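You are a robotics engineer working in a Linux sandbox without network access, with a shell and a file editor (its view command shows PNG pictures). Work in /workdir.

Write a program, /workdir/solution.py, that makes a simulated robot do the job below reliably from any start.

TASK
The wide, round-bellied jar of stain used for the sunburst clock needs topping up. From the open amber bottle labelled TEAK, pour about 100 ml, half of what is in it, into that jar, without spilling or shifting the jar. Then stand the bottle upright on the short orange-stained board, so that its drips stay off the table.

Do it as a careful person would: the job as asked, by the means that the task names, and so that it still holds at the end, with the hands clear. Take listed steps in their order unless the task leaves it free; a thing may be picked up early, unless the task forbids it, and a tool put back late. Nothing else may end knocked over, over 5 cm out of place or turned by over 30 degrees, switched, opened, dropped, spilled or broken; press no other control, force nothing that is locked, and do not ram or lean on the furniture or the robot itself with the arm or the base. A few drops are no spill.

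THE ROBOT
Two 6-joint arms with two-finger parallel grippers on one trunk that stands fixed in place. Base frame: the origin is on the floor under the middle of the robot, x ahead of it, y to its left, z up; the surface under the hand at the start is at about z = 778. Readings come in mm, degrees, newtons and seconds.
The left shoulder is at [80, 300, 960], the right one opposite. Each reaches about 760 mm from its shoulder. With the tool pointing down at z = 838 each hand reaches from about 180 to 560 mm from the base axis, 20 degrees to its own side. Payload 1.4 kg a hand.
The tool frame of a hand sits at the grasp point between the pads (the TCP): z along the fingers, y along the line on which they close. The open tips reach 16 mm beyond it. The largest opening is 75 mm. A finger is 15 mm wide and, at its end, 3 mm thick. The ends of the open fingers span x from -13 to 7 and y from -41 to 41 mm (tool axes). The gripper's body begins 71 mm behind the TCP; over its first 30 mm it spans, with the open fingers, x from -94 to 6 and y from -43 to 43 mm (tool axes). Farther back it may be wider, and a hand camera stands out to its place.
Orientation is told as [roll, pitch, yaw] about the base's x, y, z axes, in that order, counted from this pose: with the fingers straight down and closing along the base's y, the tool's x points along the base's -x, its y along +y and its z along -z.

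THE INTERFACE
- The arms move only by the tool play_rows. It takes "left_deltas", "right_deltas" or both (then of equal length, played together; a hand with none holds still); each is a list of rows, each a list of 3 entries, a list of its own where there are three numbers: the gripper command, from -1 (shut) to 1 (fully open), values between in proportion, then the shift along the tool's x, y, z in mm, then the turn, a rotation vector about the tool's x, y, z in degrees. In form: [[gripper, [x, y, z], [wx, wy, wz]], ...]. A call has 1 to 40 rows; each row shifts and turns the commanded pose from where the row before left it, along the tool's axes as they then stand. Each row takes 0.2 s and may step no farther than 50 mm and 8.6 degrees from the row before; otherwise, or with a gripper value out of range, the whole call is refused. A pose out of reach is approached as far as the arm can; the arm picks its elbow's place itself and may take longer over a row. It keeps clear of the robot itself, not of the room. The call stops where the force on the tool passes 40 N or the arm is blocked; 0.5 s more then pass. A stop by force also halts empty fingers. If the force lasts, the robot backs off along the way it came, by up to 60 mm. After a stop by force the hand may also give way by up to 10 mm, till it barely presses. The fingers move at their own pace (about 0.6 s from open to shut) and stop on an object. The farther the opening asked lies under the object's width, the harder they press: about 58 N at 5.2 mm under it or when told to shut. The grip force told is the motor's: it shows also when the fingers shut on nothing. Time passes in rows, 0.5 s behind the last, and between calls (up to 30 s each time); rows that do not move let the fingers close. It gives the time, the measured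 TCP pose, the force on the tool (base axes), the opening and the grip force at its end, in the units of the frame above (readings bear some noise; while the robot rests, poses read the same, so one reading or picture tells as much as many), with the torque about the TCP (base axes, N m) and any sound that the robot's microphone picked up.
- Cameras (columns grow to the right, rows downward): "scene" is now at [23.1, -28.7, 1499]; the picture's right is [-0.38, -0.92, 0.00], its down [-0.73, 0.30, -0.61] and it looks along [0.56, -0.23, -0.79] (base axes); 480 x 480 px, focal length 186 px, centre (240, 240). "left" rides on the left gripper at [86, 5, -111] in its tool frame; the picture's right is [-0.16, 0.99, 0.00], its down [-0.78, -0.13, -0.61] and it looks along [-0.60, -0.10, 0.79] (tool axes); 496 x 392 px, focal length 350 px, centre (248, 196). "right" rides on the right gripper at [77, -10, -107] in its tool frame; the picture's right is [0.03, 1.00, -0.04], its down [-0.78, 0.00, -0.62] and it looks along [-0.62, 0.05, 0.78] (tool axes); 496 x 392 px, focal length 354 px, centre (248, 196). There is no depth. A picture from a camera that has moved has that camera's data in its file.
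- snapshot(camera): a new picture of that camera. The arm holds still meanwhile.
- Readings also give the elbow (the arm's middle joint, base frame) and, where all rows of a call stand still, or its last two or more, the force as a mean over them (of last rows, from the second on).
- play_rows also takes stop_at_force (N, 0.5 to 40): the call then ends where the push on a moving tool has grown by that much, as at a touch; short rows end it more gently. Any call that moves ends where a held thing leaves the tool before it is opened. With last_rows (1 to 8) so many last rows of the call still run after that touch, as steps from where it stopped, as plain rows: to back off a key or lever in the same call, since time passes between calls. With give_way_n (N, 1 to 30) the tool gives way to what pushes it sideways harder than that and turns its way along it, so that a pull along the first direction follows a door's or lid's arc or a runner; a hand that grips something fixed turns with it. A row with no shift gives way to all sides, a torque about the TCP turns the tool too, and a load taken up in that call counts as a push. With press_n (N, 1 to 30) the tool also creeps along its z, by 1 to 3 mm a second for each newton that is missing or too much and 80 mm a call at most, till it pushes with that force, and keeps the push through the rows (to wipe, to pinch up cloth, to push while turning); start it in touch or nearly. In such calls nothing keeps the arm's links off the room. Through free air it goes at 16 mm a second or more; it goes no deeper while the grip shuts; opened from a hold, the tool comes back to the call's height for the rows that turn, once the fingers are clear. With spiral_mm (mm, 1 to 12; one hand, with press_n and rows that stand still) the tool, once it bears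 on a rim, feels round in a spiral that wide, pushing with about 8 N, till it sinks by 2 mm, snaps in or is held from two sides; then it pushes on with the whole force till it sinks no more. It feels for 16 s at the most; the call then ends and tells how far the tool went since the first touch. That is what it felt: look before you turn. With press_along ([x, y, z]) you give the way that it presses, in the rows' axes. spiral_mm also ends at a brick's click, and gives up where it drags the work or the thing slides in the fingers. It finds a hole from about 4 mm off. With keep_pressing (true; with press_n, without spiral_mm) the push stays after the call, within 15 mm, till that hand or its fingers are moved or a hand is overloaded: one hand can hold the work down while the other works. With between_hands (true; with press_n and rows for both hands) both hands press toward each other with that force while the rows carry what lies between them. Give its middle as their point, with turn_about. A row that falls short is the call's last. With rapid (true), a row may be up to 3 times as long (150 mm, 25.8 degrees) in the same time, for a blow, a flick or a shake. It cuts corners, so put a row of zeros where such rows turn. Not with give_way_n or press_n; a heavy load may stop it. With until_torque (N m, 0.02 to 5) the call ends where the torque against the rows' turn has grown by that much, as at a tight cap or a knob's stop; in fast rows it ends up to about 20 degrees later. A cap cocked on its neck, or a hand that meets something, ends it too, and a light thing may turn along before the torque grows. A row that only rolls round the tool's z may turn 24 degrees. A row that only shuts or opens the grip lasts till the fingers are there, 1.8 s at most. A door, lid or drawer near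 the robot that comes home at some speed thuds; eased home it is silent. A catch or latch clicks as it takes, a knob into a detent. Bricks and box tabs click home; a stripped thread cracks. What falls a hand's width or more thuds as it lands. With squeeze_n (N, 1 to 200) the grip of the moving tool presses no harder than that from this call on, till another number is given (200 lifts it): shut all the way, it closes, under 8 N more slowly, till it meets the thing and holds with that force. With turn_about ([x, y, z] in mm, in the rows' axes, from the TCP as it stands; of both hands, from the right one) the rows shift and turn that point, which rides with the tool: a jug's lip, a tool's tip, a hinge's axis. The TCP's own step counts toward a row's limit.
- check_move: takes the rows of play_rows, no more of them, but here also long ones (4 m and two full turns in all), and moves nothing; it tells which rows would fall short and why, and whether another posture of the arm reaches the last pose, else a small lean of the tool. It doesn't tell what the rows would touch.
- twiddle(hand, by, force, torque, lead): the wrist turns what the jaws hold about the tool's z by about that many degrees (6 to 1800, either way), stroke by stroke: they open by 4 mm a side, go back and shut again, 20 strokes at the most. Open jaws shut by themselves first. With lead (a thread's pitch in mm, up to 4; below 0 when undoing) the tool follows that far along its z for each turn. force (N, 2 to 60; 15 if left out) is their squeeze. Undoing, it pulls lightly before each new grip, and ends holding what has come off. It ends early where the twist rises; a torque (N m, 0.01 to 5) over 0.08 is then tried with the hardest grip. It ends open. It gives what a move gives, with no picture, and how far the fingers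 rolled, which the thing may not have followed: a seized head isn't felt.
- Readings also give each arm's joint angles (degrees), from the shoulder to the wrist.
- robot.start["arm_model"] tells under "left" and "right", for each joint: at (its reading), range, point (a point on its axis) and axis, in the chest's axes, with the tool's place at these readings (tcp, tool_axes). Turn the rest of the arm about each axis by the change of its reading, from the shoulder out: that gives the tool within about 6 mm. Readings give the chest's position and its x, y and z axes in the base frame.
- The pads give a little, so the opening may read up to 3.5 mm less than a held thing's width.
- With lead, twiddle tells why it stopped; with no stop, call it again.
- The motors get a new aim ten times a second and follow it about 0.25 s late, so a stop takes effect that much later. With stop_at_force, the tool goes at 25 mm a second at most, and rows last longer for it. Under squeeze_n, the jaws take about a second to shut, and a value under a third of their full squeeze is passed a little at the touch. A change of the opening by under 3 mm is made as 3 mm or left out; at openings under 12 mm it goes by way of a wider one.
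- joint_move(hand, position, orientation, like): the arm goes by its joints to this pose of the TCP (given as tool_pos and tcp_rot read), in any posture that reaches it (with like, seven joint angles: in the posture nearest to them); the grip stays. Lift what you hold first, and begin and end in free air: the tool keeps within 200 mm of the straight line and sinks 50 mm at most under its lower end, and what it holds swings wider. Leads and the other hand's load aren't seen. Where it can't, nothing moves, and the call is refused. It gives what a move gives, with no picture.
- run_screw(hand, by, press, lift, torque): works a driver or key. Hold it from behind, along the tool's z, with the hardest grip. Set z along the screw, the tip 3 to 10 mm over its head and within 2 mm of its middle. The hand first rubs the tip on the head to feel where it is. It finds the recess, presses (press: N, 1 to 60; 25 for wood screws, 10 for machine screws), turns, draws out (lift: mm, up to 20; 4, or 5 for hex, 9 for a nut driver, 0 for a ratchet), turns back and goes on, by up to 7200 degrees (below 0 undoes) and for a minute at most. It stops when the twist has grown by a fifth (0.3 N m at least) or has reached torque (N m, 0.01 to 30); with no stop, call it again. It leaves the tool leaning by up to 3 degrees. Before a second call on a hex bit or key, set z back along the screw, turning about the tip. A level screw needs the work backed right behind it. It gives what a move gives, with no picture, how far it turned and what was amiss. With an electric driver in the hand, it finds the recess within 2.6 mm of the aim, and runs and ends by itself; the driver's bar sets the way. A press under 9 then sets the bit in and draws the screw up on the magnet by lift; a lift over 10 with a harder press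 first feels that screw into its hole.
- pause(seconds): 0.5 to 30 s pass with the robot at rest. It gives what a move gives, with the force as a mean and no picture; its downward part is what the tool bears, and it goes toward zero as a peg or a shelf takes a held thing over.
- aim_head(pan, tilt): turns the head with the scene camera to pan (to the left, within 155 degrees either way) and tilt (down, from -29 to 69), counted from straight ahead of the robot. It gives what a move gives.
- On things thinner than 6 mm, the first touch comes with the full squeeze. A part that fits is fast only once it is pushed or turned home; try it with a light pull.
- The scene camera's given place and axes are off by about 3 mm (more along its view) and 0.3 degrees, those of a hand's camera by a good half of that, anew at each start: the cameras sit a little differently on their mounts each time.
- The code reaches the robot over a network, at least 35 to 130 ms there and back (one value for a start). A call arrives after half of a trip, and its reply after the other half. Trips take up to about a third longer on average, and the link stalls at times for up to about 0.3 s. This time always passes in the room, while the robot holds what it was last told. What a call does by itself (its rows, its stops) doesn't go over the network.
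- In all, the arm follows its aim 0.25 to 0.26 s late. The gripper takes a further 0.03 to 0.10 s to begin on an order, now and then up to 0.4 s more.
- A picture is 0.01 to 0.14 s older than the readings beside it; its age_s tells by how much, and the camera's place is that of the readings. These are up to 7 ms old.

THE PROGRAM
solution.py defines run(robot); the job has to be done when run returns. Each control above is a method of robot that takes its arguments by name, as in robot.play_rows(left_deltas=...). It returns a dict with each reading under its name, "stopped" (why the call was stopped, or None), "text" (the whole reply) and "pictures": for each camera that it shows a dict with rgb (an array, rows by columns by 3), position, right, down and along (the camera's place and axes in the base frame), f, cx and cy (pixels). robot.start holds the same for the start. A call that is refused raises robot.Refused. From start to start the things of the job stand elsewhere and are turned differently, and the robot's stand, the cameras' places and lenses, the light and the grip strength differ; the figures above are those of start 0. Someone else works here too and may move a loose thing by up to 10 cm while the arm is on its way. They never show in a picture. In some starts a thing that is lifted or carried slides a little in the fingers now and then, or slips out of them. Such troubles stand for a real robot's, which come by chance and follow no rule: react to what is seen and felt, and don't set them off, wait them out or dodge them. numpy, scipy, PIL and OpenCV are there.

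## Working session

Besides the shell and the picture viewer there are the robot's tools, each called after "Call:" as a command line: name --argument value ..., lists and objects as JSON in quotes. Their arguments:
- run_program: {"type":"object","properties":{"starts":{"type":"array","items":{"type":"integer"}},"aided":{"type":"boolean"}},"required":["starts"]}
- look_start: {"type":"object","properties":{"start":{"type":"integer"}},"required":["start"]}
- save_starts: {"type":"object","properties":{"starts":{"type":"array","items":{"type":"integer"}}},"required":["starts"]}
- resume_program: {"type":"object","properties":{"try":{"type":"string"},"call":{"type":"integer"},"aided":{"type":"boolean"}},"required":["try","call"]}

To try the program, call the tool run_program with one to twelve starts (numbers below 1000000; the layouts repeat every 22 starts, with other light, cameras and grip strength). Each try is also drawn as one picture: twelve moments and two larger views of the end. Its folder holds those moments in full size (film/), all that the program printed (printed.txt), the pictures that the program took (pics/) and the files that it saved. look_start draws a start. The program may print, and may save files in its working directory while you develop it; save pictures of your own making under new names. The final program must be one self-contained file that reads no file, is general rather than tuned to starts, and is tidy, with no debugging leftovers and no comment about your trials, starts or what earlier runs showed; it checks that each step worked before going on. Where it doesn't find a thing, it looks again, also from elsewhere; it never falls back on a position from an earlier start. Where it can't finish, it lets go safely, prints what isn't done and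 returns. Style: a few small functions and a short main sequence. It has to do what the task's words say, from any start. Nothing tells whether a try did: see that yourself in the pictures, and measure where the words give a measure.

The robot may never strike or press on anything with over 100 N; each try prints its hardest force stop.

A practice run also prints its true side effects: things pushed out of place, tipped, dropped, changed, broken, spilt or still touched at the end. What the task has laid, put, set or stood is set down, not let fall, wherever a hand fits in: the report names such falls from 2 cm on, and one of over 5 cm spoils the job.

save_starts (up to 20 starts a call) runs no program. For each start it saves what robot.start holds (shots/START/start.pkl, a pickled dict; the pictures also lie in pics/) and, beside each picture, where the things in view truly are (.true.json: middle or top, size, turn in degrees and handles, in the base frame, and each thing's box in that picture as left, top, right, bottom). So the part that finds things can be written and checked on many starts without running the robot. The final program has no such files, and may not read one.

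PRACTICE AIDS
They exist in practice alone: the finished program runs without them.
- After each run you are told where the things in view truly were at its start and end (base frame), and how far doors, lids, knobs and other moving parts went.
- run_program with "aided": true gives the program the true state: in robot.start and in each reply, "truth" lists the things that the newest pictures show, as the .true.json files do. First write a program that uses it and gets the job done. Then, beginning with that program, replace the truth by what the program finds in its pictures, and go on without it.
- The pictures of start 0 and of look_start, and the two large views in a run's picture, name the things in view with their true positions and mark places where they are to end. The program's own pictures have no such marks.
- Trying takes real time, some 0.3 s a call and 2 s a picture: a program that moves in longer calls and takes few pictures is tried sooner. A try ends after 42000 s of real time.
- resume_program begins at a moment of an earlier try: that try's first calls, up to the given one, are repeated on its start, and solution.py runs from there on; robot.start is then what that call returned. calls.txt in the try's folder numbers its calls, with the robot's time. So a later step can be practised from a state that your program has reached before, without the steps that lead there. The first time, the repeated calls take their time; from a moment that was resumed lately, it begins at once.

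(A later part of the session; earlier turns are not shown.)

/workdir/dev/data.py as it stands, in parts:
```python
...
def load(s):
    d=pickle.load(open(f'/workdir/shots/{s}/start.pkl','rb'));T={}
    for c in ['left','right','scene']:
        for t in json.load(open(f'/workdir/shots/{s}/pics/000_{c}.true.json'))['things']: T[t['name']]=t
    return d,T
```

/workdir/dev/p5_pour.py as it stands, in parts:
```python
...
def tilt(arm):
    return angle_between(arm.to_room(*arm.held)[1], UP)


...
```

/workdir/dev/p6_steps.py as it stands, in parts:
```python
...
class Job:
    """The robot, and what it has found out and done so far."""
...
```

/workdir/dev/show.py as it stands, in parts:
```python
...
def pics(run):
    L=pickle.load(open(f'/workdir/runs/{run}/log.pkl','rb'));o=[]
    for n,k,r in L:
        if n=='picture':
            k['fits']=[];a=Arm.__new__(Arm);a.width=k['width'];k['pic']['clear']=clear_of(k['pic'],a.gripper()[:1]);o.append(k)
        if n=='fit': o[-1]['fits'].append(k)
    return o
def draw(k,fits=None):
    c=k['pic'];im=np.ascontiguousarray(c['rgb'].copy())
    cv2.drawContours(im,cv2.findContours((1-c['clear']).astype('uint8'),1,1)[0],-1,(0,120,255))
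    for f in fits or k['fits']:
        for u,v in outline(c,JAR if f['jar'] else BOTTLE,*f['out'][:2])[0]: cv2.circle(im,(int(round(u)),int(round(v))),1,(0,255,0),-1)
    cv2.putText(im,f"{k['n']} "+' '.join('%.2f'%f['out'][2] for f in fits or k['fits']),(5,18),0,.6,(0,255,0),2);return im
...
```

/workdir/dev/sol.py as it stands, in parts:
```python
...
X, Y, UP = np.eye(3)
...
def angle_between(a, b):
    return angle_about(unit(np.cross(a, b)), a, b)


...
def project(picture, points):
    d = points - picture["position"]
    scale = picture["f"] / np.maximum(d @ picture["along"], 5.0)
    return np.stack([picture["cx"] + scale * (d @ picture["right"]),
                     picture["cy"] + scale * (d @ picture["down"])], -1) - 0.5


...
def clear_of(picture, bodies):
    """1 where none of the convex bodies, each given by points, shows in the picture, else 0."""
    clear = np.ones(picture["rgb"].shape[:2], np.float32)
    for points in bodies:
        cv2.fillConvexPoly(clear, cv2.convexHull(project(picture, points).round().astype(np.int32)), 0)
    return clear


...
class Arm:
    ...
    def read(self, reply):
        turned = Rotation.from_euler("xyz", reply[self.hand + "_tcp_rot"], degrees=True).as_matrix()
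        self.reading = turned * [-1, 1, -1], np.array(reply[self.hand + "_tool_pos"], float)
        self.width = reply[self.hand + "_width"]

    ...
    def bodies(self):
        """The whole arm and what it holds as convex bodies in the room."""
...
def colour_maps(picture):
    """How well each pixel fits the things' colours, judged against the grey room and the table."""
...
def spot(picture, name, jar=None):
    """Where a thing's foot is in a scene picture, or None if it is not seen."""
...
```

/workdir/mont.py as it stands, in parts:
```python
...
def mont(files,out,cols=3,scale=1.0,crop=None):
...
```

```bash
cd /workdir/dev && cat p5_pour.py p6_steps.py wrap.py
```

```text
# ---------------------------------------------------------------- the stain

def gauge(arm, least, most):
    """The ml in the tilted bottle, from where the stain's light surface meets its dark side above the label."""
    picture = check_hold(arm)
    (foot, axis), up = arm.held, UP @ arm.pose[0]
    rise = unit(up - (up @ axis) * axis)
    near = np.cross(axis, rise)
    near *= np.sign(near @ (picture["position"] - foot))
    z = np.arange(3.5, BOTTLE["z"][-1])
    heights = (np.arange(-25, 8, 0.1)[:, None] - (z - 120) * (up @ axis)) / (up @ rise)
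    bore = np.interp(z, BOTTLE["z"], BOTTLE["r"]) - 1.5
    wetted = 2 * np.arccos(np.clip(-heights / bore, -1, 1))
    volumes = (wetted - np.sin(wetted)) @ bore ** 2 / 2000
    shown = (z > 112) & (z < 134)
    z, heights = z[shown], heights[:, shown]
    widths = np.sqrt(np.maximum(np.interp(z, [123, 140], [27, 19]) ** 2 - heights ** 2, 0))
    edges = foot + z[:, None] * axis + heights[..., None] * rise + widths[..., None] * near
    light = sample(np.log(picture["rgb"][..., 1].astype(np.float32) + 5), project(picture, edges))
    steps = np.median(gaussian_filter1d(light, 4, axis=0, order=1), 1)
    return volumes[np.argmax(steps * (volumes > least) * (volumes < most))]


def tilt(arm):
    return angle_between(arm.to_room(*arm.held)[1], UP)


def pour(job, sense):
    arm, amounts = job.arm, []
    for angle in (78, 80.5, 82, 83, 84):
        arm.roll(sense * (angle - tilt(arm)))
        amounts.append(gauge(arm, 130, 290))
    full = left = np.median(amounts[1:])
    for _ in range(40):
        if full - left > POUR_ML - 8 or tilt(arm) > 97:
            break
        arm.roll(sense * 0.7)
        left = gauge(arm, left - 30, left + 15)
    arm.roll(-sense * 6.0, 3.1)
    arm.read(job.robot.pause(seconds=1.0))
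    left = gauge(arm, left - 35, left + 15)
    print("full %.0f poured %.0f" % (full, full - left))
    arm.roll(sense * (READY_ROLL - tilt(arm)))


# ---------------------------------------------------------------- choosing the hand and its directions

def side_pose(foot, azimuth, back, above, pitch=GRIP_PITCH):
    """The tool's pose behind and above its grip on a bottle that stands at a foot."""
    return facing(azimuth, pitch), foot + (GRIP_HEIGHT + above) * UP + (GRIP_DEPTH - back) * heading(azimuth)


def viewing_pose(jar, azimuth, sense):
    """The pose from which the hand's camera sees the jar past the tilted bottle."""
    rotation = facing(azimuth, 25.0, sense * READY_ROLL)
    return rotation, jar + 70 * UP - rotation @ [-56, 0, 187] + 152 * sense * rotation[..., 1]


def pouring_pose(hand, jar, held, azimuth, sense, roll):
    """The pose from which a roll of the wrist alone lays the bottle level with its lip over the jar."""
    level, rotation = facing(azimuth, 4.0, sense * 90.0), facing(azimuth, 4.0, sense * roll)
    stream = level @ (held[0] + (BOTTLE["z"][-1] + 13) * held[1]) * [1, 1, 0]
    away = (jar - arm_base(hand)) * [1, 1, 0]
    nearer = np.clip(np.linalg.norm(away) - 722, 0, 22) * unit(away)      # at the end of the arm's reach
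    return rotation, jar - nearer + (JAR["z"][-1] + 76) * UP - stream + (level - rotation) @ WRIST


def ease(hand, poses, jar=None):
    """How comfortably an arm takes all of the poses: far from joint limits, its own stand and the jar."""
    room = []
    for rotation, position in poses:
        joints, axes, margin = posture(hand, rotation, position)
        camera = position + rotation @ [85, 0, -110]
        room += [margin, np.linalg.norm(camera - np.clip(camera, [-78, -410, 0], [153, 410, 893]), axis=-1) - 30]
        if jar is not None:
            room += [np.linalg.norm((point - jar)[..., :2], axis=-1) - 150 for point in (camera, joints[..., 3, :])]
    return np.minimum(np.min(room, 0), 20) - 5 * abs(dot(axes[..., 1, :], axes[..., 5, :]))


def plan_side(hand, foot, jar, stations):
    """The ease and the azimuth of the best side from which to hold the bottle at a foot."""
    azimuths = np.arange(-180.0, 180, 4)
    return max(zip(ease(hand, [side_pose(foot, azimuths, *station) for station in stations], jar), azimuths))


def plan_pour(hand, jar):
    """The ease, the azimuth and the sense of roll of the best way to pour."""
    azimuths, plans = np.arange(-180.0, 180, 4), []
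    axis = turn(Y, -GRIP_PITCH) @ -X
    for sense in (1, -1):
        poses = [viewing_pose(jar, azimuths, sense)]
        poses += [pouring_pose(hand, jar + 40 * UP, (-GRIP_HEIGHT * axis, axis), azimuths, sense, 97.0)]
        plans.append((*max(zip(ease(hand, poses), azimuths)), sense))
    return max(plans)


# ---------------------------------------------------------------- the steps

class Job:
    """The robot, and what it has found out and done so far."""

    def __init__(self, robot):
        self.robot, self.arms = robot, [Arm(robot, hand) for hand in SIDE]
        self.arm = None             # the arm at work
        self.jar = None             # the jar's foot as the scene camera has it
        self.bias = np.zeros(3)     # from the scene camera's places to the working arm's
        self.origin = None          # the foot and azimuth at which the bottle was taken

    def glance(self, name):
        picture = self.robot.snapshot(camera="scene")["pictures"]["scene"]
        clear = clear_of(picture, [body for arm in self.arms for body in arm.bodies()])
        return spot(dict(picture, maps=colour_maps(picture), clear=clear), name, None if name == "jar" else self.jar)

    def find(self, name):
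        """Finds a thing with the scene camera, if need be with the arms and the head turned elsewhere."""
        pan, tilt = self.robot.start["head pan, tilt"]
        foot = self.glance(name)
        for outward, aside in ((100, 0), (-10, 0), (45, 30), (100, -30)):
            if foot is None:
                for arm in self.arms:
                    park(arm, outward)
                self.robot.aim_head(pan=float(np.clip(pan + aside, -150, 150)), tilt=tilt)
                foot = self.glance(name)
        if foot is None:
            raise Trouble(f"the {name} is nowhere to be seen")
        return foot


def upright(arm, azimuth):
    """The tool's rotation that holds the bottle upright."""
    rotation = facing(azimuth, GRIP_PITCH)
    return align(rotation @ arm.held[1], UP) @ rotation


def aloft(position):
    return np.r_[position[:2], TABLE + CLEAR_HEIGHT]


def park(arm, outward):
    azimuth = float(SIDE[arm.hand] * outward)
    rotation, reach = (upright(arm, azimuth), 480) if arm.held else (facing(azimuth, 70.0), 300)
    arm.go(rotation, aloft(arm_base(arm.hand) + reach * heading(azimuth)), 16 if arm.held else 30)


def take_bottle(job):
    job.jar = job.find("jar")
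    board, bottle = job.find("board"), job.find("bottle")

    def merit(arm):
        eases = [plan_side(arm.hand, bottle, job.jar, APPROACH)[0], plan_pour(arm.hand, job.jar)[0],
                 plan_side(arm.hand, board, job.jar, APPROACH[1:])[0]]
        return min(eases) + 0.1 * sum(eases)

    idle, arm = sorted(job.arms, key=merit)
    job.arm = arm
    park(idle, 45)
    foot, azimuth = bottle, plan_side(arm.hand, bottle, job.jar, APPROACH)[1]
    for station, pace, reach in zip(APPROACH, (30, 24, 14, 8, 6), (45, 25, 15, 10, 10)):
        arm.settle(*side_pose(foot, azimuth, *station), pace, pace / 3)
        seen = sight(arm, arm.picture(), BOTTLE, foot, reach, 5.0)
        arm.calibrate(seen, bottle)
        foot = arm.to_room(*seen)[0]
    job.bias, job.origin = foot - bottle, (foot, azimuth)
    arm.set_grip(-1.0)
    arm.held = seen
    check_hold(arm)
    arm.shift(40 * UP, 5)
    check_hold(arm)
    arm.go(upright(arm, azimuth), aloft(arm.pose[1]), 12)


def set_down(arm, foot, azimuth):
    """Lowers the bottle until it stands, which shows as the arm no longer following, and lets go."""
    for above in (80, 45, 22):
        rotation = upright(arm, azimuth)
        arm.go(rotation, foot + above * UP - rotation @ arm.held[0], above / 5)
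        check_hold(arm)
    lags = [arm.reading[1][2] - arm.aim[1][2]]
    while lags[-1] - min(lags) < 5 and len(lags) < 20:
        arm.play([(arm.aim[0], arm.aim[1] - 3.5 * UP)])
        lags.append(arm.reading[1][2] - arm.aim[1][2])
    arm.held = None
    withdraw(arm)


def withdraw(arm):
    """Opens the hand, draws it back along its fingers and raises it."""
    arm.set_grip(1.0)
    rotation, position = arm.aim
    arm.play([(rotation, position - back * rotation[:, 2]) for back in (3, 8, 15, 24, 36, 50, 65, 80)])
    arm.go(arm.pose[0], aloft(arm.pose[1]), 30)


def top_up_jar(job):
    take_bottle(job)
    arm = job.arm
    _, azimuth, sense = plan_pour(arm.hand, job.jar)
    rotation, position = viewing_pose(job.jar + job.bias, azimuth, sense)
    arm.go(upright(arm, azimuth), aloft(position), 16)
    arm.go(rotation, position, 16)
    picture = check_hold(arm)
    picture["clear"] = clear_of(picture, arm.gripper() + [surface(BOTTLE, *arm.held)])
    foot, axis = arm.to_room(*sight(arm, picture, JAR, job.jar + job.bias, 50, 0.3))
    jar = foot + JAR["z"][-1] * (axis - UP)
    rotation, position = pouring_pose(arm.hand, jar, arm.held, azimuth, sense, READY_ROLL)
    arm.go(rotation, position + 25 * UP, 12)
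    for _ in range(6):
        low = position[2] - arm.pose[1][2]
        if abs(low + 1) > 4:
            arm.play([(arm.aim[0], arm.aim[1] + share * low * UP) for share in (0.3, 0.7, 1)])
    job.glance("jar")
    pour(job, sense)
    arm.go(*viewing_pose(jar + 15 * UP, azimuth, sense), 16)
    arm.go(upright(arm, azimuth), aloft(arm.pose[1]), 20)


def stand_on_board(job):
    arm = job.arm
    board = job.find("board")
    azimuth = plan_side(arm.hand, board, job.jar, APPROACH[1:])[1]
    arm.go(upright(arm, azimuth), aloft(board + job.bias), 16)
    job.glance("board")
    set_down(arm, board + job.bias + BOARD[2] * UP, azimuth)
    park(arm, 45)
    job.glance("bottle")


def run(robot):
    job = Job(robot)
    for arm in job.arms:
        position = arm.pose[1]
        arm.go(facing(angle_about(UP, X, position - arm_base(arm.hand)), 70.0), aloft(position), 30)
    top_up_jar(job)
    stand_on_board(job)

# ======== development wrapper
import pickle,time,traceback
np.set_printoptions(precision=1,suppress=True,linewidth=200)
def note(*a):
    with open('notes.txt','a') as f: print(*a,file=f)
class Log:
    def __init__(s,robot): s._r=robot; s.start=robot.start; s.Refused=robot.Refused; s.items=[('start',{},dict(robot.start))]; s.seen={}; s.n=0; s.t=0; s.watch(robot.start)
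    def watch(s,r):
        s.t=r.get('t',s.t);T=r.get('truth') or []
        for x in (T.get('things',[]) if isinstance(T,dict) else T):
            n=x['name'];c=np.array(x.get('centre',[0,0,0]))
            if n in s.seen and n!='lid' and np.linalg.norm(c-s.seen[n].get('centre',c))>2.5 and not (n=='teak stain bottle' and any(a.held for a in JOB.arms)): note('  MOVED',n,s.seen[n]['centre'],'->',c,'call',s.n)
            s.seen[n]=x
    def __getattr__(s,n):
        f=getattr(s._r,n)
        def g(**k):
            s.n+=1;assert s.n<700; r=f(**k); s.items.append((n,k,dict(r))); s.watch(r); return r
        return g
def patch(owner,name,after):
    f=getattr(owner,name) if owner else globals()[name]
    def g(*a,**k):
        t=time.process_time();r=f(*a,**k);after(r,time.process_time()-t,*a,**k);return r
    if owner: setattr(owner,name,g)
    else: globals()[name]=g
def tb(n='teak stain bottle'):
    x=LOG.seen.get(n);return f"true {x['centre']} {x.get('tilt')}" if x else ''
def rec(kind,**k): LOG.items.append((kind,k,{}))
def _job(r,dt,s,robot):
    global JOB;JOB=s
patch(Job,'__init__',_job)
patch(Arm,'play',lambda r,dt,s,aims:note(f'#{LOG.n} t{LOG.t:.0f}',s.hand[0],len(aims),'at',s.pose[1],'lag',s.reading[1]-s.aim[1],'w',s.width,'m%.0f'%min(posture(s.hand,*a)[2] for a in aims),tb() if s.held else ''))
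patch(Arm,'picture',lambda r,dt,s:rec('picture',pic={k:v for k,v in r.items() if k!='clear'},pose=s.pose,reading=s.reading,held=s.held,hand=s.hand,width=s.width,t=LOG.t,n=LOG.n,truth=dict(LOG.seen)))
patch(Arm,'calibrate',lambda r,dt,s,seen,place:note('  offsets',s.offsets,'foot',s.to_room(*seen)[0],tb()))
def _ref(r,dt,pic,shape,foot,axis,*a):
    note('  fit','jar' if shape is JAR else 'bottle','mid',r[0]+94*r[1],'axis',np.degrees(np.arcsin(r[1][1:])),'share %.2f'%r[2],'dt %.2f'%dt,*(('room',JOB.arm.to_room(r[0]+61*r[1],r[1])[0],tb('round stain jar')) if shape is JAR else ()))
    rec('fit',jar=shape is JAR,init=(foot,axis),out=r)
patch(None,'refine',_ref)
patch(None,'spot',lambda r,dt,pic,name,*a,**k:note(f'#{LOG.n}  spot',name,r,'' if r is None else 'score %.2f'%max(match(pic,l,r[None])[0] for l in LOOKS[name]),tb({'bottle':'teak stain bottle','jar':'round stain jar','board':'stained sample board'}[name])))
patch(None,'plan_side',lambda r,dt,h,*a:note('  side',h,np.array(r)))
patch(None,'plan_pour',lambda r,dt,h,*a:note('  pour',h,np.array(r)))
patch(None,'gauge',lambda r,dt,arm,*a:note('  gauge %.1f tilt %.1f dt %.2f'%(r,tilt(arm),dt)))
_run=run
def run(robot):
    global LOG
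    LOG=Log(robot)
    try: _run(LOG)
    except Exception: note(traceback.format_exc());print(traceback.format_exc().splitlines()[-1])
    finally: pickle.dump(LOG.items,open('log.pkl','wb'))
```

```bash
cd /workdir && ls runs | tail -20 && cat dev/rep.py dev/show.py dev/t_plan.py dev/data.py mont.py
```

```text
006_start1
006_start2
007_start2
008_start1
008_start2
008_start7
009_start1
012_start0
012_start2
012_start7
013_start0
013_start7
014_start0
014_start1
014_start3
014_start4
014_start5
014_start6
014_start8
014_start9
from show import *
import glob,re
np.set_printoptions(precision=0,suppress=True,linewidth=220)
for d in sorted(sum([glob.glob('/workdir/runs/'+a+'*') for a in sys.argv[1:]],[])):
    run=d.split('/')[-1];P=pics(run);txt=open(d+'/notes.txt').read();o=[]
    for k in P:
        if k['held'] is None or not k['truth']: continue
        ax=k['pose'][0]@k['held'][1];T=k['truth'];t=angle_between(ax,UP)
        if t>84:
            b=T['teak stain bottle'];e=np.array(b['centre'])+94*ax-np.array(T['round stain jar']['centre'])-61*UP;dd=unit(ax*[1,1,0])
            o.append([e@dd,e@np.cross(UP,dd),b['centre'][2]+47*np.cos(np.radians(b['tilt']))-T['round stain jar']['centre'][2]-61,t-b['tilt'],b['tilt']])
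    print(run,P[-1]['hand'] if P else '',*(('lip',np.mean(o,0)[:3],'tilt err %.1f max %d'%(np.mean(o,0)[3],np.max(o,0)[4])) if o else ()),'min share',min(re.findall(r'share (\S+)',txt)),'min margin',min(map(int,re.findall(r' m(-?\d+)',txt))))
    print('   ',' '.join('%.0f'%float(a) for a,b in re.findall(r'gauge (\S+) tilt (\S+)',txt)))
"""show.py run [call numbers]: hand pictures with the fitted outlines"""
import sys,pickle;sys.path.insert(0,'..')
from sol import *
from mont import mont
def pics(run):
    L=pickle.load(open(f'/workdir/runs/{run}/log.pkl','rb'));o=[]
    for n,k,r in L:
        if n=='picture':
            k['fits']=[];a=Arm.__new__(Arm);a.width=k['width'];k['pic']['clear']=clear_of(k['pic'],a.gripper()[:1]);o.append(k)
        if n=='fit': o[-1]['fits'].append(k)
    return o
def draw(k,fits=None):
    c=k['pic'];im=np.ascontiguousarray(c['rgb'].copy())
    cv2.drawContours(im,cv2.findContours((1-c['clear']).astype('uint8'),1,1)[0],-1,(0,120,255))
    for f in fits or k['fits']:
        for u,v in outline(c,JAR if f['jar'] else BOTTLE,*f['out'][:2])[0]: cv2.circle(im,(int(round(u)),int(round(v))),1,(0,255,0),-1)
    cv2.putText(im,f"{k['n']} "+' '.join('%.2f'%f['out'][2] for f in fits or k['fits']),(5,18),0,.6,(0,255,0),2);return im
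if __name__=='__main__':
    ims=[]
    for a in sys.argv[1:]:
        run,_,ns=a.partition(':');ims+=[draw(k) for k in pics(run) if (str(k['n']) in ns.split(',') if ns else k['fits'])]
    mont(ims,'../v/a.png',3 if len(ims)<10 else 4,1 if len(ims)<10 else .8)
from sol import *
from data import *
np.set_printoptions(precision=0,suppress=True,linewidth=200)
class Fake:
    def __init__(s,d): s.start=d
    def snapshot(s,camera): return s.start
for s in starts():
    d,T=load(s);job=Job(Fake(d));o=[]
    tr={n:np.r_[T[k]['centre'][:2],TABLE] for n,k in {'jar':'round stain jar','bottle':'teak stain bottle','board':'stained sample board'}.items()}
    for n in tr:
        f=job.glance(n)
        if n=='jar': job.jar=f
        if f is None or np.linalg.norm(f-tr[n])>18: print('   ',s,n,f,tr[n])
    if s<22: print(s,*[(h[0],np.array([*plan_side(h,tr['bottle'],tr['jar'],APPROACH),*plan_pour(h,tr['jar']),*plan_side(h,tr['board'],tr['jar'],APPROACH[1:])])) for h in SIDE])
import pickle,json,os,numpy as np
def starts(): return sorted(int(x) for x in os.listdir('/workdir/shots'))
def load(s):
    d=pickle.load(open(f'/workdir/shots/{s}/start.pkl','rb'));T={}
    for c in ['left','right','scene']:
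        for t in json.load(open(f'/workdir/shots/{s}/pics/000_{c}.true.json'))['things']: T[t['name']]=t
    return d,T
import sys,glob
from PIL import Image, ImageDraw
def mont(files,out,cols=3,scale=1.0,crop=None):
    ims=[Image.open(f).convert('RGB') if isinstance(f,str) else Image.fromarray(f) for f in files]
    if crop: ims=[i.crop(crop) for i in ims]
    if scale!=1: ims=[i.resize((int(i.width*scale),int(i.height*scale)),Image.BICUBIC) for i in ims]
    w=max(i.width for i in ims);h=max(i.height for i in ims)
    W=Image.new('RGB',(w*min(cols,len(ims)),h*((len(ims)+cols-1)//cols)))
    for k,i in enumerate(ims):
        if isinstance(files[k],str): ImageDraw.Draw(i).text((3,3),files[k].split('/')[-1][:-4],fill=(0,255,0))
        W.paste(i,((k%cols)*w,(k//cols)*h))
    W.save(out)
if __name__=='__main__':
    mont(sys.argv[4:],sys.argv[1],int(sys.argv[2]),float(sys.argv[3]))
```

```bash
cd /workdir && ls runs/014_*/ | head -30; cat runs/014_*4*/notes.txt 2>/dev/null | head -150
```

```text
runs/014_start0/:
calls.txt
film
film.png
log.pkl
notes.txt
pics
printed.txt
solution.py

runs/014_start1/:
calls.txt
film
film.png
log.pkl
notes.txt
pics
printed.txt
solution.py

runs/014_start3/:
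calls.txt
film
film.png
log.pkl
notes.txt
pics
printed.txt
solution.py

#1 t3 l 10 at [ 388.3  300.7 1042.9] lag [ 0.6 -0.1 -5.3] w 74.9 m19 
#2 t5 r 10 at [ 387.7 -299.7 1042.8] lag [-0.9 -0.3 -5.3] w 74.9 m19 
#3  spot jar [658.7  19.4 778. ] score 0.86 true [655.0, 24.0, 837.0] 0
#4  spot board [382.5  -7.5 778. ] score 0.91 true [379.0, -1.0, 784.0] 0
#5  spot bottle [ 257.5 -121.3  778. ] score 0.41 true [254.0, -116.0, 870.0] 0
  side left [ 13.3 -76. ]
  pour left [ 20. -20.   1.]
  side left [ 17.7 -64. ]
  side right [-0.5 76. ]
  pour right [19.9 24.  -1. ]
  side right [17.5 64. ]
#6 t9 r 14 at [ 275.  -513.2 1052.5] lag [ 1.8 -1.2 -0.6] w 74.9 m18 
  side left [ 13.3 -76. ]
#7 t14 l 20 at [ 232.5  -16.8 1052.7] lag [ 1.2  1.5 -0.6] w 74.9 m16 
  fit bottle mid [-17.3 -23.8 215.1] axis [  2.4 -74.8] share 0.58 dt 0.01
  offsets [-0.   2.3 -0.4  4.2 -2.9 -0.7] foot [244.1 -89.1 748.4] true [254.0, -116.0, 870.0] 0
#9 t18 l 17 at [221.8  -3.9 886.2] lag [ 0.8 -1.4  3.3] w 74.9 m10 
  fit bottle mid [ 12.9   8.5 115. ] axis [  1.1 -14.8] share 0.80 dt 0.01
  offsets [ 0.2  0.6 -0.7  0.9 -0.4 -1.4] foot [ 252.2 -116.2  774.8] true [254.0, -116.0, 870.0] 0
#11 t21 l 9 at [238.3 -62.5 865.8] lag [-0.7  2.8  0.3] w 74.9 m10 
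#12 t22 l 1 at [240.5 -67.1 869.7] lag [-0.1  2.5  1.2] w 74.9 m23 
  fit bottle mid [-16.   -0.7  48.2] axis [ -0.2 -20.4] share 0.90 dt 0.02
  offsets [ 0.3  0.6 -0.7  1.4 -0.4 -1.4] foot [ 252.2 -115.9  772.3] true [254.0, -116.0, 870.0] 0
#14 t24 l 6 at [246.7 -92.1 868.2] lag [0.2 3.  3.1] w 74.9 m24 
  fit bottle mid [-6.2  1.  23.7] axis [  0.2 -19.5] share 0.93 dt 0.01
  offsets [ 0.2  0.6 -0.7  1.3 -0.3 -1.3] foot [ 252.8 -116.   772.3] true [254.0, -116.0, 870.0] 0
#16 t26 l 8 at [ 253.5 -120.7  865.5] lag [-0.   2.2  2.4] w 74.9 m29 
  fit bottle mid [ 0.1  1.8 -4.8] axis [ -0.1 -19.7] share 0.83 dt 0.01
  offsets [ 0.2  0.6 -0.7  1.1 -0.1 -1.3] foot [ 253.5 -116.5  773.9] true [254.0, -116.0, 870.0] 0
  MOVED teak stain bottle [254.0, -116.0, 870.0] -> [ 251. -117.  870.] call 18
#18 t28 l 3 at [ 253.6 -121.8  866.3] lag [0.8 1.7 2.3] w 60.5 m36 
  fit bottle mid [ 0.5 -1.4 -5.6] axis [ -0.6 -19.5] share 0.87 dt 0.01
#20 t32 l 13 at [ 248.8 -112.1  880.2] lag [ -3.9  11.2 -23.9] w 60.5 m36 true [246.0, -107.0, 883.0] 5
  fit bottle mid [ 0.7 -1.4 -5.6] axis [ -0.6 -19.3] share 0.89 dt 0.01
#22 t37 l 23 at [ 251.1 -117.9 1044.2] lag [ -1.6   5.3 -27.7] w 60.1 m38 true [246.0, -115.0, 1044.0] 1
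  pour left [ 20. -20.   1.]
#24 t47 l 44 at [ 573.9  163.2 1056.1] lag [ -8.1   1.3 -19.7] w 60.1 m56 true [566.0, 160.0, 1053.0] 6
#25 t54 l 31 at [ 582.   168.2 1034.8] lag [ -6.4   2.3 -16.6] w 60.1 m48 true [576.0, 175.0, 1036.0] 60
  fit bottle mid [ 9.3 -1.5 -3.7] axis [ -0.  -21.7] share 0.80 dt 0.01
  fit jar mid [ -55.  -143.6  171.5] axis [ 56.2 -25.1] share 0.66 dt 0.01 room [647.2  29.7 829.6] true [655.0, 24.0, 837.0] 0
#27 t59 l 22 at [719.1  98.  963.9] lag [ -3.7   3.3 -28.3] w 60.5 m47 true [719.0, 105.0, 962.0] 67
#28 t60 l 3 at [720.2  97.6 955.8] lag [ -2.6   2.9 -23.1] w 60.5 m45 true [720.0, 105.0, 954.0] 67
#29 t62 l 3 at [720.6  97.3 951.4] lag [ -2.2   2.6 -22.3] w 60.5 m44 true [720.0, 104.0, 950.0] 67
#30  spot jar [660.7  18.7 778. ] score 0.90 true [655.0, 24.0, 837.0] 0
#31 t64 l 6 at [722.3  98.4 957.2] lag [ -1.3   1.7 -24.1] w 60.5 m37 true [722.0, 106.0, 957.0] 76
  fit bottle mid [11.8 -1.4  1.5] axis [  0.2 -30.5] share 0.68 dt 0.01
  gauge 188.9 tilt 77.4 dt 0.08
#33 t65 l 2 at [722.6  99.2 959.6] lag [ -1.2   2.2 -24.1] w 60.5 m34 true [722.0, 107.0, 960.0] 79
  fit bottle mid [12.  -1.5  1.2] axis [  0.2 -30.4] share 0.71 dt 0.01
  gauge 200.6 tilt 80.1 dt 0.08
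#35 t66 l 1 at [722.7  99.4 961.1] lag [ -1.1   2.2 -23.9] w 60.5 m32 true [723.0, 107.0, 962.0] 80
  fit bottle mid [12.5 -1.6  1. ] axis [  0.2 -29.9] share 0.83 dt 0.01
  gauge 202.8 tilt 81.6 dt 0.08
#37 t67 l 1 at [722.9  99.4 961.9] lag [ -1.    2.2 -24.1] w 60.5 m31 true [723.0, 107.0, 963.0] 82
  fit bottle mid [12.3 -1.6  1. ] axis [  0.2 -30.2] share 0.82 dt 0.01
  gauge 202.5 tilt 82.7 dt 0.08
#39 t68 l 1 at [722.9  98.8 963.3] lag [ -1.1   1.5 -23.7] w 60.5 m29 true [723.0, 107.0, 965.0] 83
  fit bottle mid [12.3 -1.6  1.1] axis [  0.2 -30.1] share 0.79 dt 0.01
  gauge 203.0 tilt 84.0 dt 0.08
#41 t69 l 1 at [723.   99.  963.8] lag [ -1.    1.6 -23.8] w 60.5 m29 true [723.0, 107.0, 965.0] 83
  fit bottle mid [12.3 -1.6  1. ] axis [  0.2 -30.1] share 0.81 dt 0.01
  gauge 202.8 tilt 84.5 dt 0.08
#43 t70 l 1 at [723.1  99.2 964.4] lag [ -0.9   1.8 -23.7] w 60.5 m28 true [723.0, 107.0, 966.0] 84
  fit bottle mid [12.3 -1.6  1.1] axis [  0.2 -30.1] share 0.80 dt 0.01
  gauge 201.4 tilt 85.3 dt 0.08
#45 t71 l 1 at [723.   99.  964.7] lag [ -0.9   1.6 -23.9] w 60.5 m27 true [723.0, 107.0, 966.0] 85
  fit bottle mid [12.3 -1.6  1.1] axis [  0.2 -30.1] share 0.82 dt 0.01
  gauge 201.5 tilt 85.7 dt 0.08
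#47 t72 l 1 at [723.1  99.3 965.4] lag [ -0.8   1.9 -23.8] w 60.5 m27 true [723.0, 107.0, 967.0] 85
  fit bottle mid [12.3 -1.6  1.1] axis [  0.2 -30.1] share 0.79 dt 0.01
  gauge 201.0 tilt 86.4 dt 0.08
#49 t73 l 1 at [723.1  99.3 965.9] lag [ -0.8   2.  -23.8] w 60.5 m26 true [723.0, 107.0, 968.0] 86
  fit bottle mid [12.3 -1.6  1.2] axis [  0.2 -30. ] share 0.78 dt 0.01
  gauge 198.8 tilt 86.9 dt 0.08
#51 t74 l 1 at [723.3  99.3 966.6] lag [ -0.6   2.  -23.6] w 60.5 m25 true [723.0, 107.0, 968.0] 86
  fit bottle mid [12.4 -1.6  1.1] axis [  0.2 -30. ] share 0.80 dt 0.01
  gauge 198.6 tilt 87.7 dt 0.08
#53 t75 l 1 at [723.4  99.5 967.3] lag [ -0.6   2.2 -23.5] w 60.5 m24 true [723.0, 107.0, 969.0] 87
  fit bottle mid [12.3 -1.6  1. ] axis [  0.2 -30. ] share 0.78 dt 0.01
  gauge 195.4 tilt 88.2 dt 0.08
#55 t76 l 1 at [723.3  99.2 967.6] lag [ -0.7   1.9 -23.7] w 60.5 m24 true [723.0, 107.0, 970.0] 88
  fit bottle mid [12.3 -1.6  1.2] axis [  0.2 -30. ] share 0.76 dt 0.01
  gauge 191.1 tilt 88.7 dt 0.08
#57 t77 l 1 at [723.4  99.6 967.9] lag [ -0.6   2.4 -24. ] w 60.5 m23 true [723.0, 107.0, 971.0] 88
  fit bottle mid [12.4 -1.6  1.1] axis [  0.2 -30. ] share 0.78 dt 0.01
  gauge 186.4 tilt 89.5 dt 0.08
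#59 t78 l 1 at [723.4  99.3 968.4] lag [ -0.5   2.1 -24. ] w 60.5 m22 true [723.0, 107.0, 971.0] 89
  fit bottle mid [12.3 -1.6  1.2] axis [  0.2 -30. ] share 0.79 dt 0.01
  gauge 177.5 tilt 90.1 dt 0.08
#61 t79 l 1 at [723.6  99.4 970.4] lag [ -0.3   2.3 -22.5] w 60.5 m22 true [723.0, 107.0, 973.0] 90
  fit bottle mid [12.3 -1.6  1.1] axis [  0.2 -30. ] share 0.81 dt 0.01
  gauge 166.6 tilt 90.9 dt 0.08
#63 t80 l 1 at [723.8  98.9 971.5] lag [ -0.2   1.8 -22. ] w 60.5 m21 true [724.0, 107.0, 974.0] 90
  fit bottle mid [12.3 -1.6  1.2] axis [  0.1 -29.9] share 0.77 dt 0.01
  gauge 156.3 tilt 91.5 dt 0.08
#65 t81 l 1 at [723.8  98.7 972. ] lag [ -0.2   1.7 -22. ] w 60.1 m20 true [724.0, 107.0, 975.0] 91
  fit bottle mid [12.6 -1.5  0.8] axis [  0.2 -29.9] share 0.73 dt 0.01
  gauge 146.9 tilt 92.2 dt 0.08
#67 t82 l 1 at [723.8  99.1 972.9] lag [ -0.1   2.1 -21.6] w 60.1 m20 true [724.0, 107.0, 976.0] 92
  fit bottle mid [12.4 -1.4  0.8] axis [  0.2 -30.2] share 0.72 dt 0.01
  gauge 138.9 tilt 92.9 dt 0.08
#69 t83 l 1 at [723.6  98.8 974. ] lag [ -0.3   1.8 -21.1] w 60.1 m19 true [724.0, 107.0, 977.0] 92
  fit bottle mid [12.4 -1.4  0.9] axis [  0.2 -30.2] share 0.74 dt 0.01
  gauge 126.9 tilt 93.6 dt 0.08
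#71 t84 l 1 at [723.7  98.8 975.1] lag [ -0.3   1.9 -20.5] w 60.1 m18 true [724.0, 107.0, 978.0] 93
  fit bottle mid [12.3 -1.5  0.8] axis [  0.1 -30.4] share 0.74 dt 0.01
  gauge 120.4 tilt 94.2 dt 0.08
#73 t85 l 1 at [723.7  98.4 977.3] lag [ -0.2   1.7 -18.8] w 60.1 m17 true [724.0, 107.0, 981.0] 94
  fit bottle mid [12.1 -1.4  1.1] axis [  0.1 -30.4] share 0.72 dt 0.01
  gauge 106.1 tilt 95.0 dt 0.08
#75 t86 l 2 at [723.7  99.  975. ] lag [ -0.4   1.8 -16.5] w 60.1 m20 true [723.0, 107.0, 978.0] 90
  fit bottle mid [12.6 -1.5  0.7] axis [  0.1 -30.1] share 0.78 dt 0.01
  gauge 98.7 tilt 90.8 dt 0.08
#78 t91 l 12 at [721.9  97.2 958.2] lag [ -1.2   2.2 -16.2] w 60.1 m25 true [721.0, 104.0, 957.0] 70
#79 t96 l 19 at [ 574.5  168.9 1041.5] lag [  0.4  -1.5 -15.9] w 60.1 m44 true [573.0, 176.0, 1040.0] 59
#80 t101 l 23 at [ 569.1  172.  1054.5] lag [-5.   1.7 -9.5] w 60.1 m48 true [563.0, 169.0, 1047.0] 1
#81  spot board [382.5  -6.9 778. ] score 0.93 true [379.0, -1.0, 784.0] 0
  side left [ 17.7 -64. ]
#82 t107 l 26 at [ 383.8   -0.1 1044.4] lag [  0.3   3.6 -13.1] w 60.1 m60 true [380.0, 2.0, 1034.0] 1
#83  spot board [381.9  -6.9 778. ] score 0.90 true [379.0, -1.0, 784.0] 0
#84 t109 l 7 at [380.6  -4.8 983.8] lag [-1.5  5.4 -4.5] w 60.1 m54 true [377.0, -2.0, 974.0] 1
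  fit bottle mid [12.3 -1.4  1.1] axis [  0.2 -30.1] share 0.72 dt 0.01
#86 t112 l 8 at [382.2  -6.8 940.2] lag [-1.4  4.7 -4.4] w 60.1 m49 true [378.0, -5.0, 931.0] 0
  fit bottle mid [12.3 -1.3  1.1] axis [  0.2 -30.2] share 0.75 dt 0.01
#88 t114 l 9 at [381.4  -7.5 917.4] lag [-2.   3.4 -4. ] w 60.1 m45 true [378.0, -4.0, 908.0] 1
  fit bottle mid [12.2 -1.3  1. ] axis [  0.2 -30.4] share 0.72 dt 0.01
#90 t115 l 1 at [381.6  -8.1 914.2] lag [-1.8  2.8 -3.7] w 60.1 m45 true [379.0, -5.0, 905.0] 1
#91 t116 l 1 at [381.4  -7.  909.7] lag [-2.   3.9 -4.7] w 60.1 m45 true [378.0, -4.0, 900.0] 1
#92 t117 l 1 at [381.5  -7.1 906.4] lag [-1.9  3.8 -4.5] w 60.1 m44 true [378.0, -4.0, 897.0] 1
#93 t118 l 1 at [381.7  -6.6 902.6] lag [-1.7  4.3 -4.7] w 60.1 m44 true [378.0, -4.0, 893.0] 1
#94 t118 l 1 at [382.   -6.9 898.5] lag [-1.4  4.  -5.3] w 60.1 m44 true [378.0, -4.0, 889.0] 1
#95 t119 l 1 at [382.3  -7.5 895.4] lag [-1.1  3.4 -4.8] w 60.1 m43 true [379.0, -5.0, 886.0] 1
#96 t120 l 1 at [383.   -8.6 895.2] lag [-0.4  2.3 -1.5] w 60.1 m43 true [380.0, -6.0, 886.0] 1
#97 t121 l 1 at [384.4  -9.1 895.5] lag [1.  1.8 2.3] w 60.1 m43 true [381.0, -7.0, 886.0] 1
#98 t122 l 3 at [385.2  -9.7 895.9] lag [1.7 1.3 2.8] w 74.9 m43 
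#99 t124 l 8 at [356.   51.  930.5] lag [ 4.  -1.5 -0.9] w 74.9 m34 
#100 t126 l 7 at [ 352.5   54.  1040.8] lag [ 0.6  1.5 -8.1] w 74.9 m34 
#101 t133 l 28 at [ 274.1  510.3 1054.8] lag [ 2.5 -0.3 -1.3] w 74.9 m16 
#102  spot bottle [396.3 -12.5 778. ] score 0.53 true [383.0, -7.0, 886.0] 0
```

```bash
cd /workdir/dev && cat > t9.py <<'E'
from show import *
import glob
ims=[]
for d in sorted(glob.glob('/workdir/runs/014*')):
    for k in pics(d.split('/')[-1]):
        if any(f['jar'] for f in k['fits']): ims.append(draw(k)); print(d,k['hand'],k['n'],k['pic']['position'].round(),k['pic']['along'].round(2),k['pic']['right'].round(2),k['pic']['f'])
mont(ims,'../v/a.png',3,1)
E
python3 t9.py; cat ../runs/014_start6/notes.txt | tail -30; cat ../runs/014_start6/calls.txt | tail -3
```

```text
/workdir/runs/014_start0 left 26 [  88.    5. -112.] [-0.6  -0.1   0.79] [-0.16  0.99  0.  ] 350.0
/workdir/runs/014_start1 left 27 [  87.    8. -111.] [-0.56 -0.04  0.83] [-0.11  0.99 -0.03] 375.7
/workdir/runs/014_start3 left 43 [  90.    5. -112.] [-0.67 -0.01  0.74] [-0.13  0.99 -0.1 ] 362.1
/workdir/runs/014_start4 left 26 [  82.    8. -112.] [-0.62 -0.12  0.77] [-0.09  0.99  0.08] 355.1
/workdir/runs/014_start5 left 31 [  82.    5. -110.] [-0.56 -0.11  0.82] [-0.06  0.99  0.09] 332.3
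/workdir/runs/014_start8 right 24 [  80.  -11. -108.] [-0.62  0.07  0.78] [0.11 0.99 0.  ] 395.0
/workdir/runs/014_start9 right 25 [  84.  -11. -111.] [-0.65  0.04  0.76] [0.09 1.   0.02] 380.9
#31 t69 r 8 at [  36.5 -717.6  878.2] lag [1.8 2.4 2.1] w 75.2 m22 
  fit bottle mid [ 1.7 -0.3 -3.3] axis [  0.4 -20.2] share 0.78 dt 0.01
  offsets [-0.2  0.6 -0.9 -0.7  0.1  3. ] foot [  37.7 -714.1  783.8] true [32.0, -716.0, 879.0] 0
#33 t71 r 3 at [  36.7 -718.8  878.2] lag [1.9 1.4 2. ] w 60.8 m28 
  fit bottle mid [ 1.  -1.8 -3.2] axis [ -0.  -20.2] share 0.77 dt 0.01
#35 t74 r 13 at [  36.4 -709.5  894. ] lag [  1.6  11.  -21.8] w 60.8 m28 true [30.0, -707.0, 894.0] 4
  fit bottle mid [ 1.  -1.8 -3.3] axis [ -0.1 -20.6] share 0.83 dt 0.01
Traceback (most recent call last):
  File "solution.py", line 720, in run
    try: _run(LOG)
         ~~~~^^^^^
  File "solution.py", line 672, in run
    top_up_jar(job)
    ~~~~~~~~~~^^^^^
  File "solution.py", line 634, in top_up_jar
    take_bottle(job)
    ~~~~~~~~~~~^^^^^
  File "solution.py", line 608, in take_bottle
    arm.go(upright(arm, azimuth), aloft(arm.pose[1]), 12)
    ~~~~~~^^^^^^^^^^^^^^^^^^^^^^^^^^^^^^^^^^^^^^^^^^^^^^^
  File "solution.py", line 225, in go
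    self.play(aims)
    ~~~~~~~~~^^^^^^
  File "solution.py", line 696, in g
    t=time.process_time();r=f(*a,**k);after(r,time.process_time()-t,*a,**k);return r
                            ~^^^^^^^^
  File "solution.py", line 206, in play
    raise Trouble(f"the {self.hand} arm stopped: {reply['stopped'] or 'out of reach'}")
<run_path>.Trouble: the right arm stopped: stopped in row 9 (right hand): the held thing left the tool; the commanded pose is now the measured one

35 74.2 s play_rows
36 74.2 s snapshot
37 76.6 s play_rows
```

View /workdir/v/a.png

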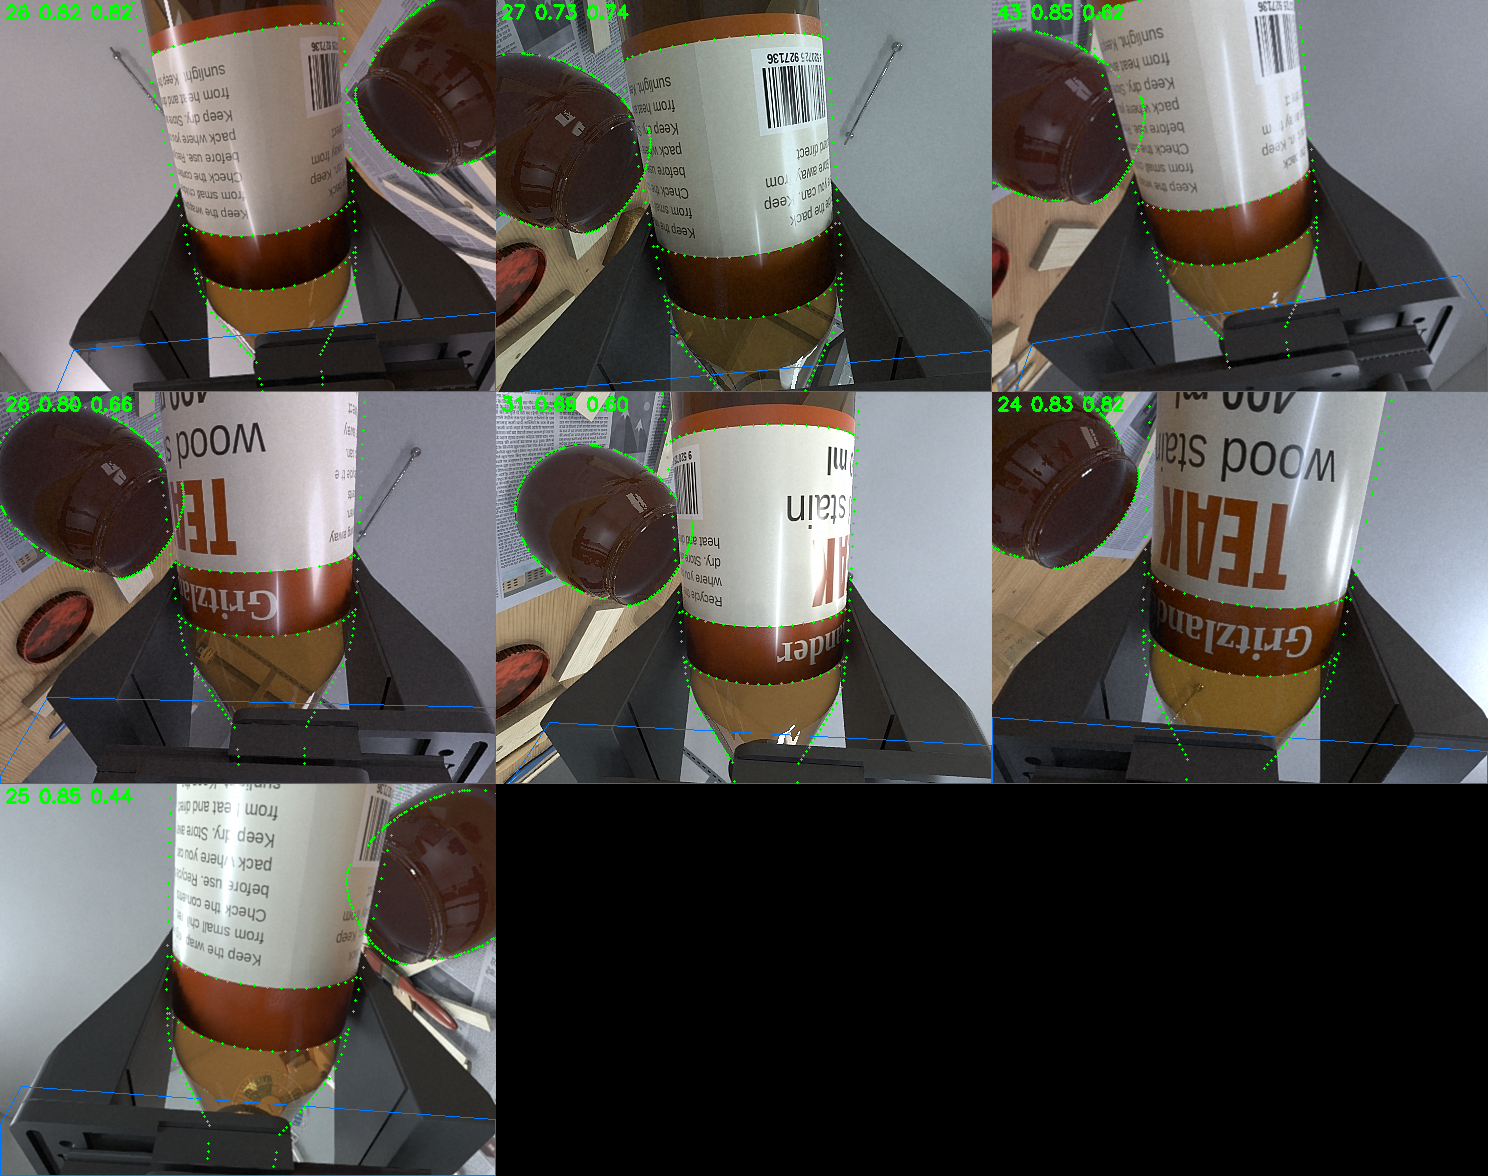

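```bash
cd /workdir/dev && cat > t10.py <<'E'
from show import *
import glob,re
np.set_printoptions(precision=0,suppress=True,linewidth=220)
def vec(s): return np.array([float(x) for x in s.replace(',',' ').split()])
for d in sorted(glob.glob('/workdir/runs/01[234]*')):
    run=d.split('/')[-1];P=pics(run);txt=open(d+'/notes.txt').read()
    J=re.findall(r'spot jar \[(.*?)\]',txt);B=re.findall(r'spot bottle \[(.*?)\]',txt);F=re.findall(r'foot \[(.*?)\]',txt)
    bias=vec(F[-1])-vec(B[0]);sc=vec(J[0])
    hv=None
    for k in P:
        for f in k['fits']:
            if f['jar']: hv=k['pose'][1]+k['pose'][0]@(f['out'][0]+122.5*f['out'][1])-122.5*UP
    o=[]
    for k in P:
        if k['held'] is None or not k['truth']: continue
        ax=k['pose'][0]@k['held'][1];T=k['truth'];t=angle_between(ax,UP)
        if t>84:
            mid=k['pose'][1]+k['pose'][0]@(k['held'][0]+94*k['held'][1])
            o.append(mid-np.array(T['teak stain bottle']['centre']))
            tj=np.array(T['round stain jar']['centre'])-61*UP
    if o:
        e=np.mean(o,0)
        print(run,'arm err',e,'scene',sc-tj-e,'scene+bias',sc+bias-tj-e,'hand',hv-tj-e,'| scene all',[ (vec(j)-tj)[:2] for j in J])
E
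python3 t10.py
```

```text
Traceback (most recent call last):
  File "/workdir/dev/t10.py", line 8, in <module>
    bias=vec(F[-1])-vec(B[0]);sc=vec(J[0])
             ~^^^^
IndexError: list index out of range
```

```bash
cd /workdir/dev && sed -i 's/^    bias=vec/    if not (F and B and J): continue\n    bias=vec/' t10.py && python3 t10.py
```

```text
013_start7 arm err [-5.  1.  7.] scene [-4.  6. -5.] scene+bias [-6.  5. -8.] hand [-3.  3. -4.] | scene all [array([-9.,  7.]), array([-9.,  7.])]
014_start0 arm err [11. -8.  2.] scene [-11.  14.  -3.] scene+bias [-6.  6. -6.] hand [-2.  5. -6.] | scene all [array([0., 6.])]
014_start1 arm err [-11.  14.  -1.] scene [ 14. -11.   3.] scene+bias [ 6. -5. -2.] hand [ 4.  8. -2.] | scene all [array([3., 3.]), array([3., 4.])]
014_start3 arm err [-8.  4.  9.] scene [  5.   5. -18.] scene+bias [ -2.   1. -12.] hand [-2.  2.  0.] | scene all [array([-3.,  9.])]
014_start4 arm err [ 5.  3. -3.] scene [-2. -8.  5.] scene+bias [-6. -3.  1.] hand [-13.   2.  -4.] | scene all [array([ 4., -5.]), array([ 6., -5.])]
014_start5 arm err [0. 2. 3.] scene [  0.   9. -11.] scene+bias [ 5.  5. -7.] hand [-4.  3. -1.] | scene all [array([ 1., 10.]), array([ 0., 12.])]
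014_start8 arm err [ 4. -5.  0.] scene [-4. -2. -0.] scene+bias [-7.  4. -3.] hand [ 2.  3. -2.] | scene all [array([-0., -7.])]
```

```bash
cd /workdir/dev && cat > t11.py <<'E'
from show import *
import glob,re
np.set_printoptions(precision=2,suppress=True,linewidth=220)
class Fake:
    def __init__(s,d): s.start=d
def scenes(run):
    L=pickle.load(open(f'/workdir/runs/{run}/log.pkl','rb'));job=Job(Fake(L[0][2]));n=0;o=[]
    for name,k,r in L[1:]:
        if name=='picture':
            a=[a for a in job.arms if a.hand==k['hand']][0];a.held=k['held']
        if not r: continue
        n+=1
        for a in job.arms:
            if a.hand+'_tcp_rot' in r:
                a.read(r)
                if a.width>70:a.held=None
        if name=='snapshot' and k['camera']=='scene':
            p=r['pictures']['scene'];p=dict(p,maps=colour_maps(p),clear=clear_of(p,[b for a in job.arms for b in a.bodies()]),n=n,tilt=max([tilt(a) for a in job.arms if a.held]+[-1]),truth=r.get('truth'));o.append(p)
    return o
if __name__=='__main__':
  ims=[]
  for d in sorted(glob.glob('/workdir/runs/014*')):
    run=d.split('/')[-1];S=scenes(run)
    for p in S:
        j=spot(p,'jar')
        if j is not None and p['tilt']<0: jar=j
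        if p['tilt']>50:
            im=np.ascontiguousarray(p['rgb'].copy());cv2.drawContours(im,cv2.findContours((1-p['clear']).astype('uint8'),1,1)[0],-1,(0,120,255))
            u,v=project(p,jar+60*UP).astype(int);ims.append(cv2.resize(im[max(v-70,0):v+70,max(u-70,0):u+70],None,fx=3,fy=3,interpolation=cv2.INTER_CUBIC))
  mont(ims,'../v/a.png',3,1)
E
python3 t11.py
```

```text
(no output)
```

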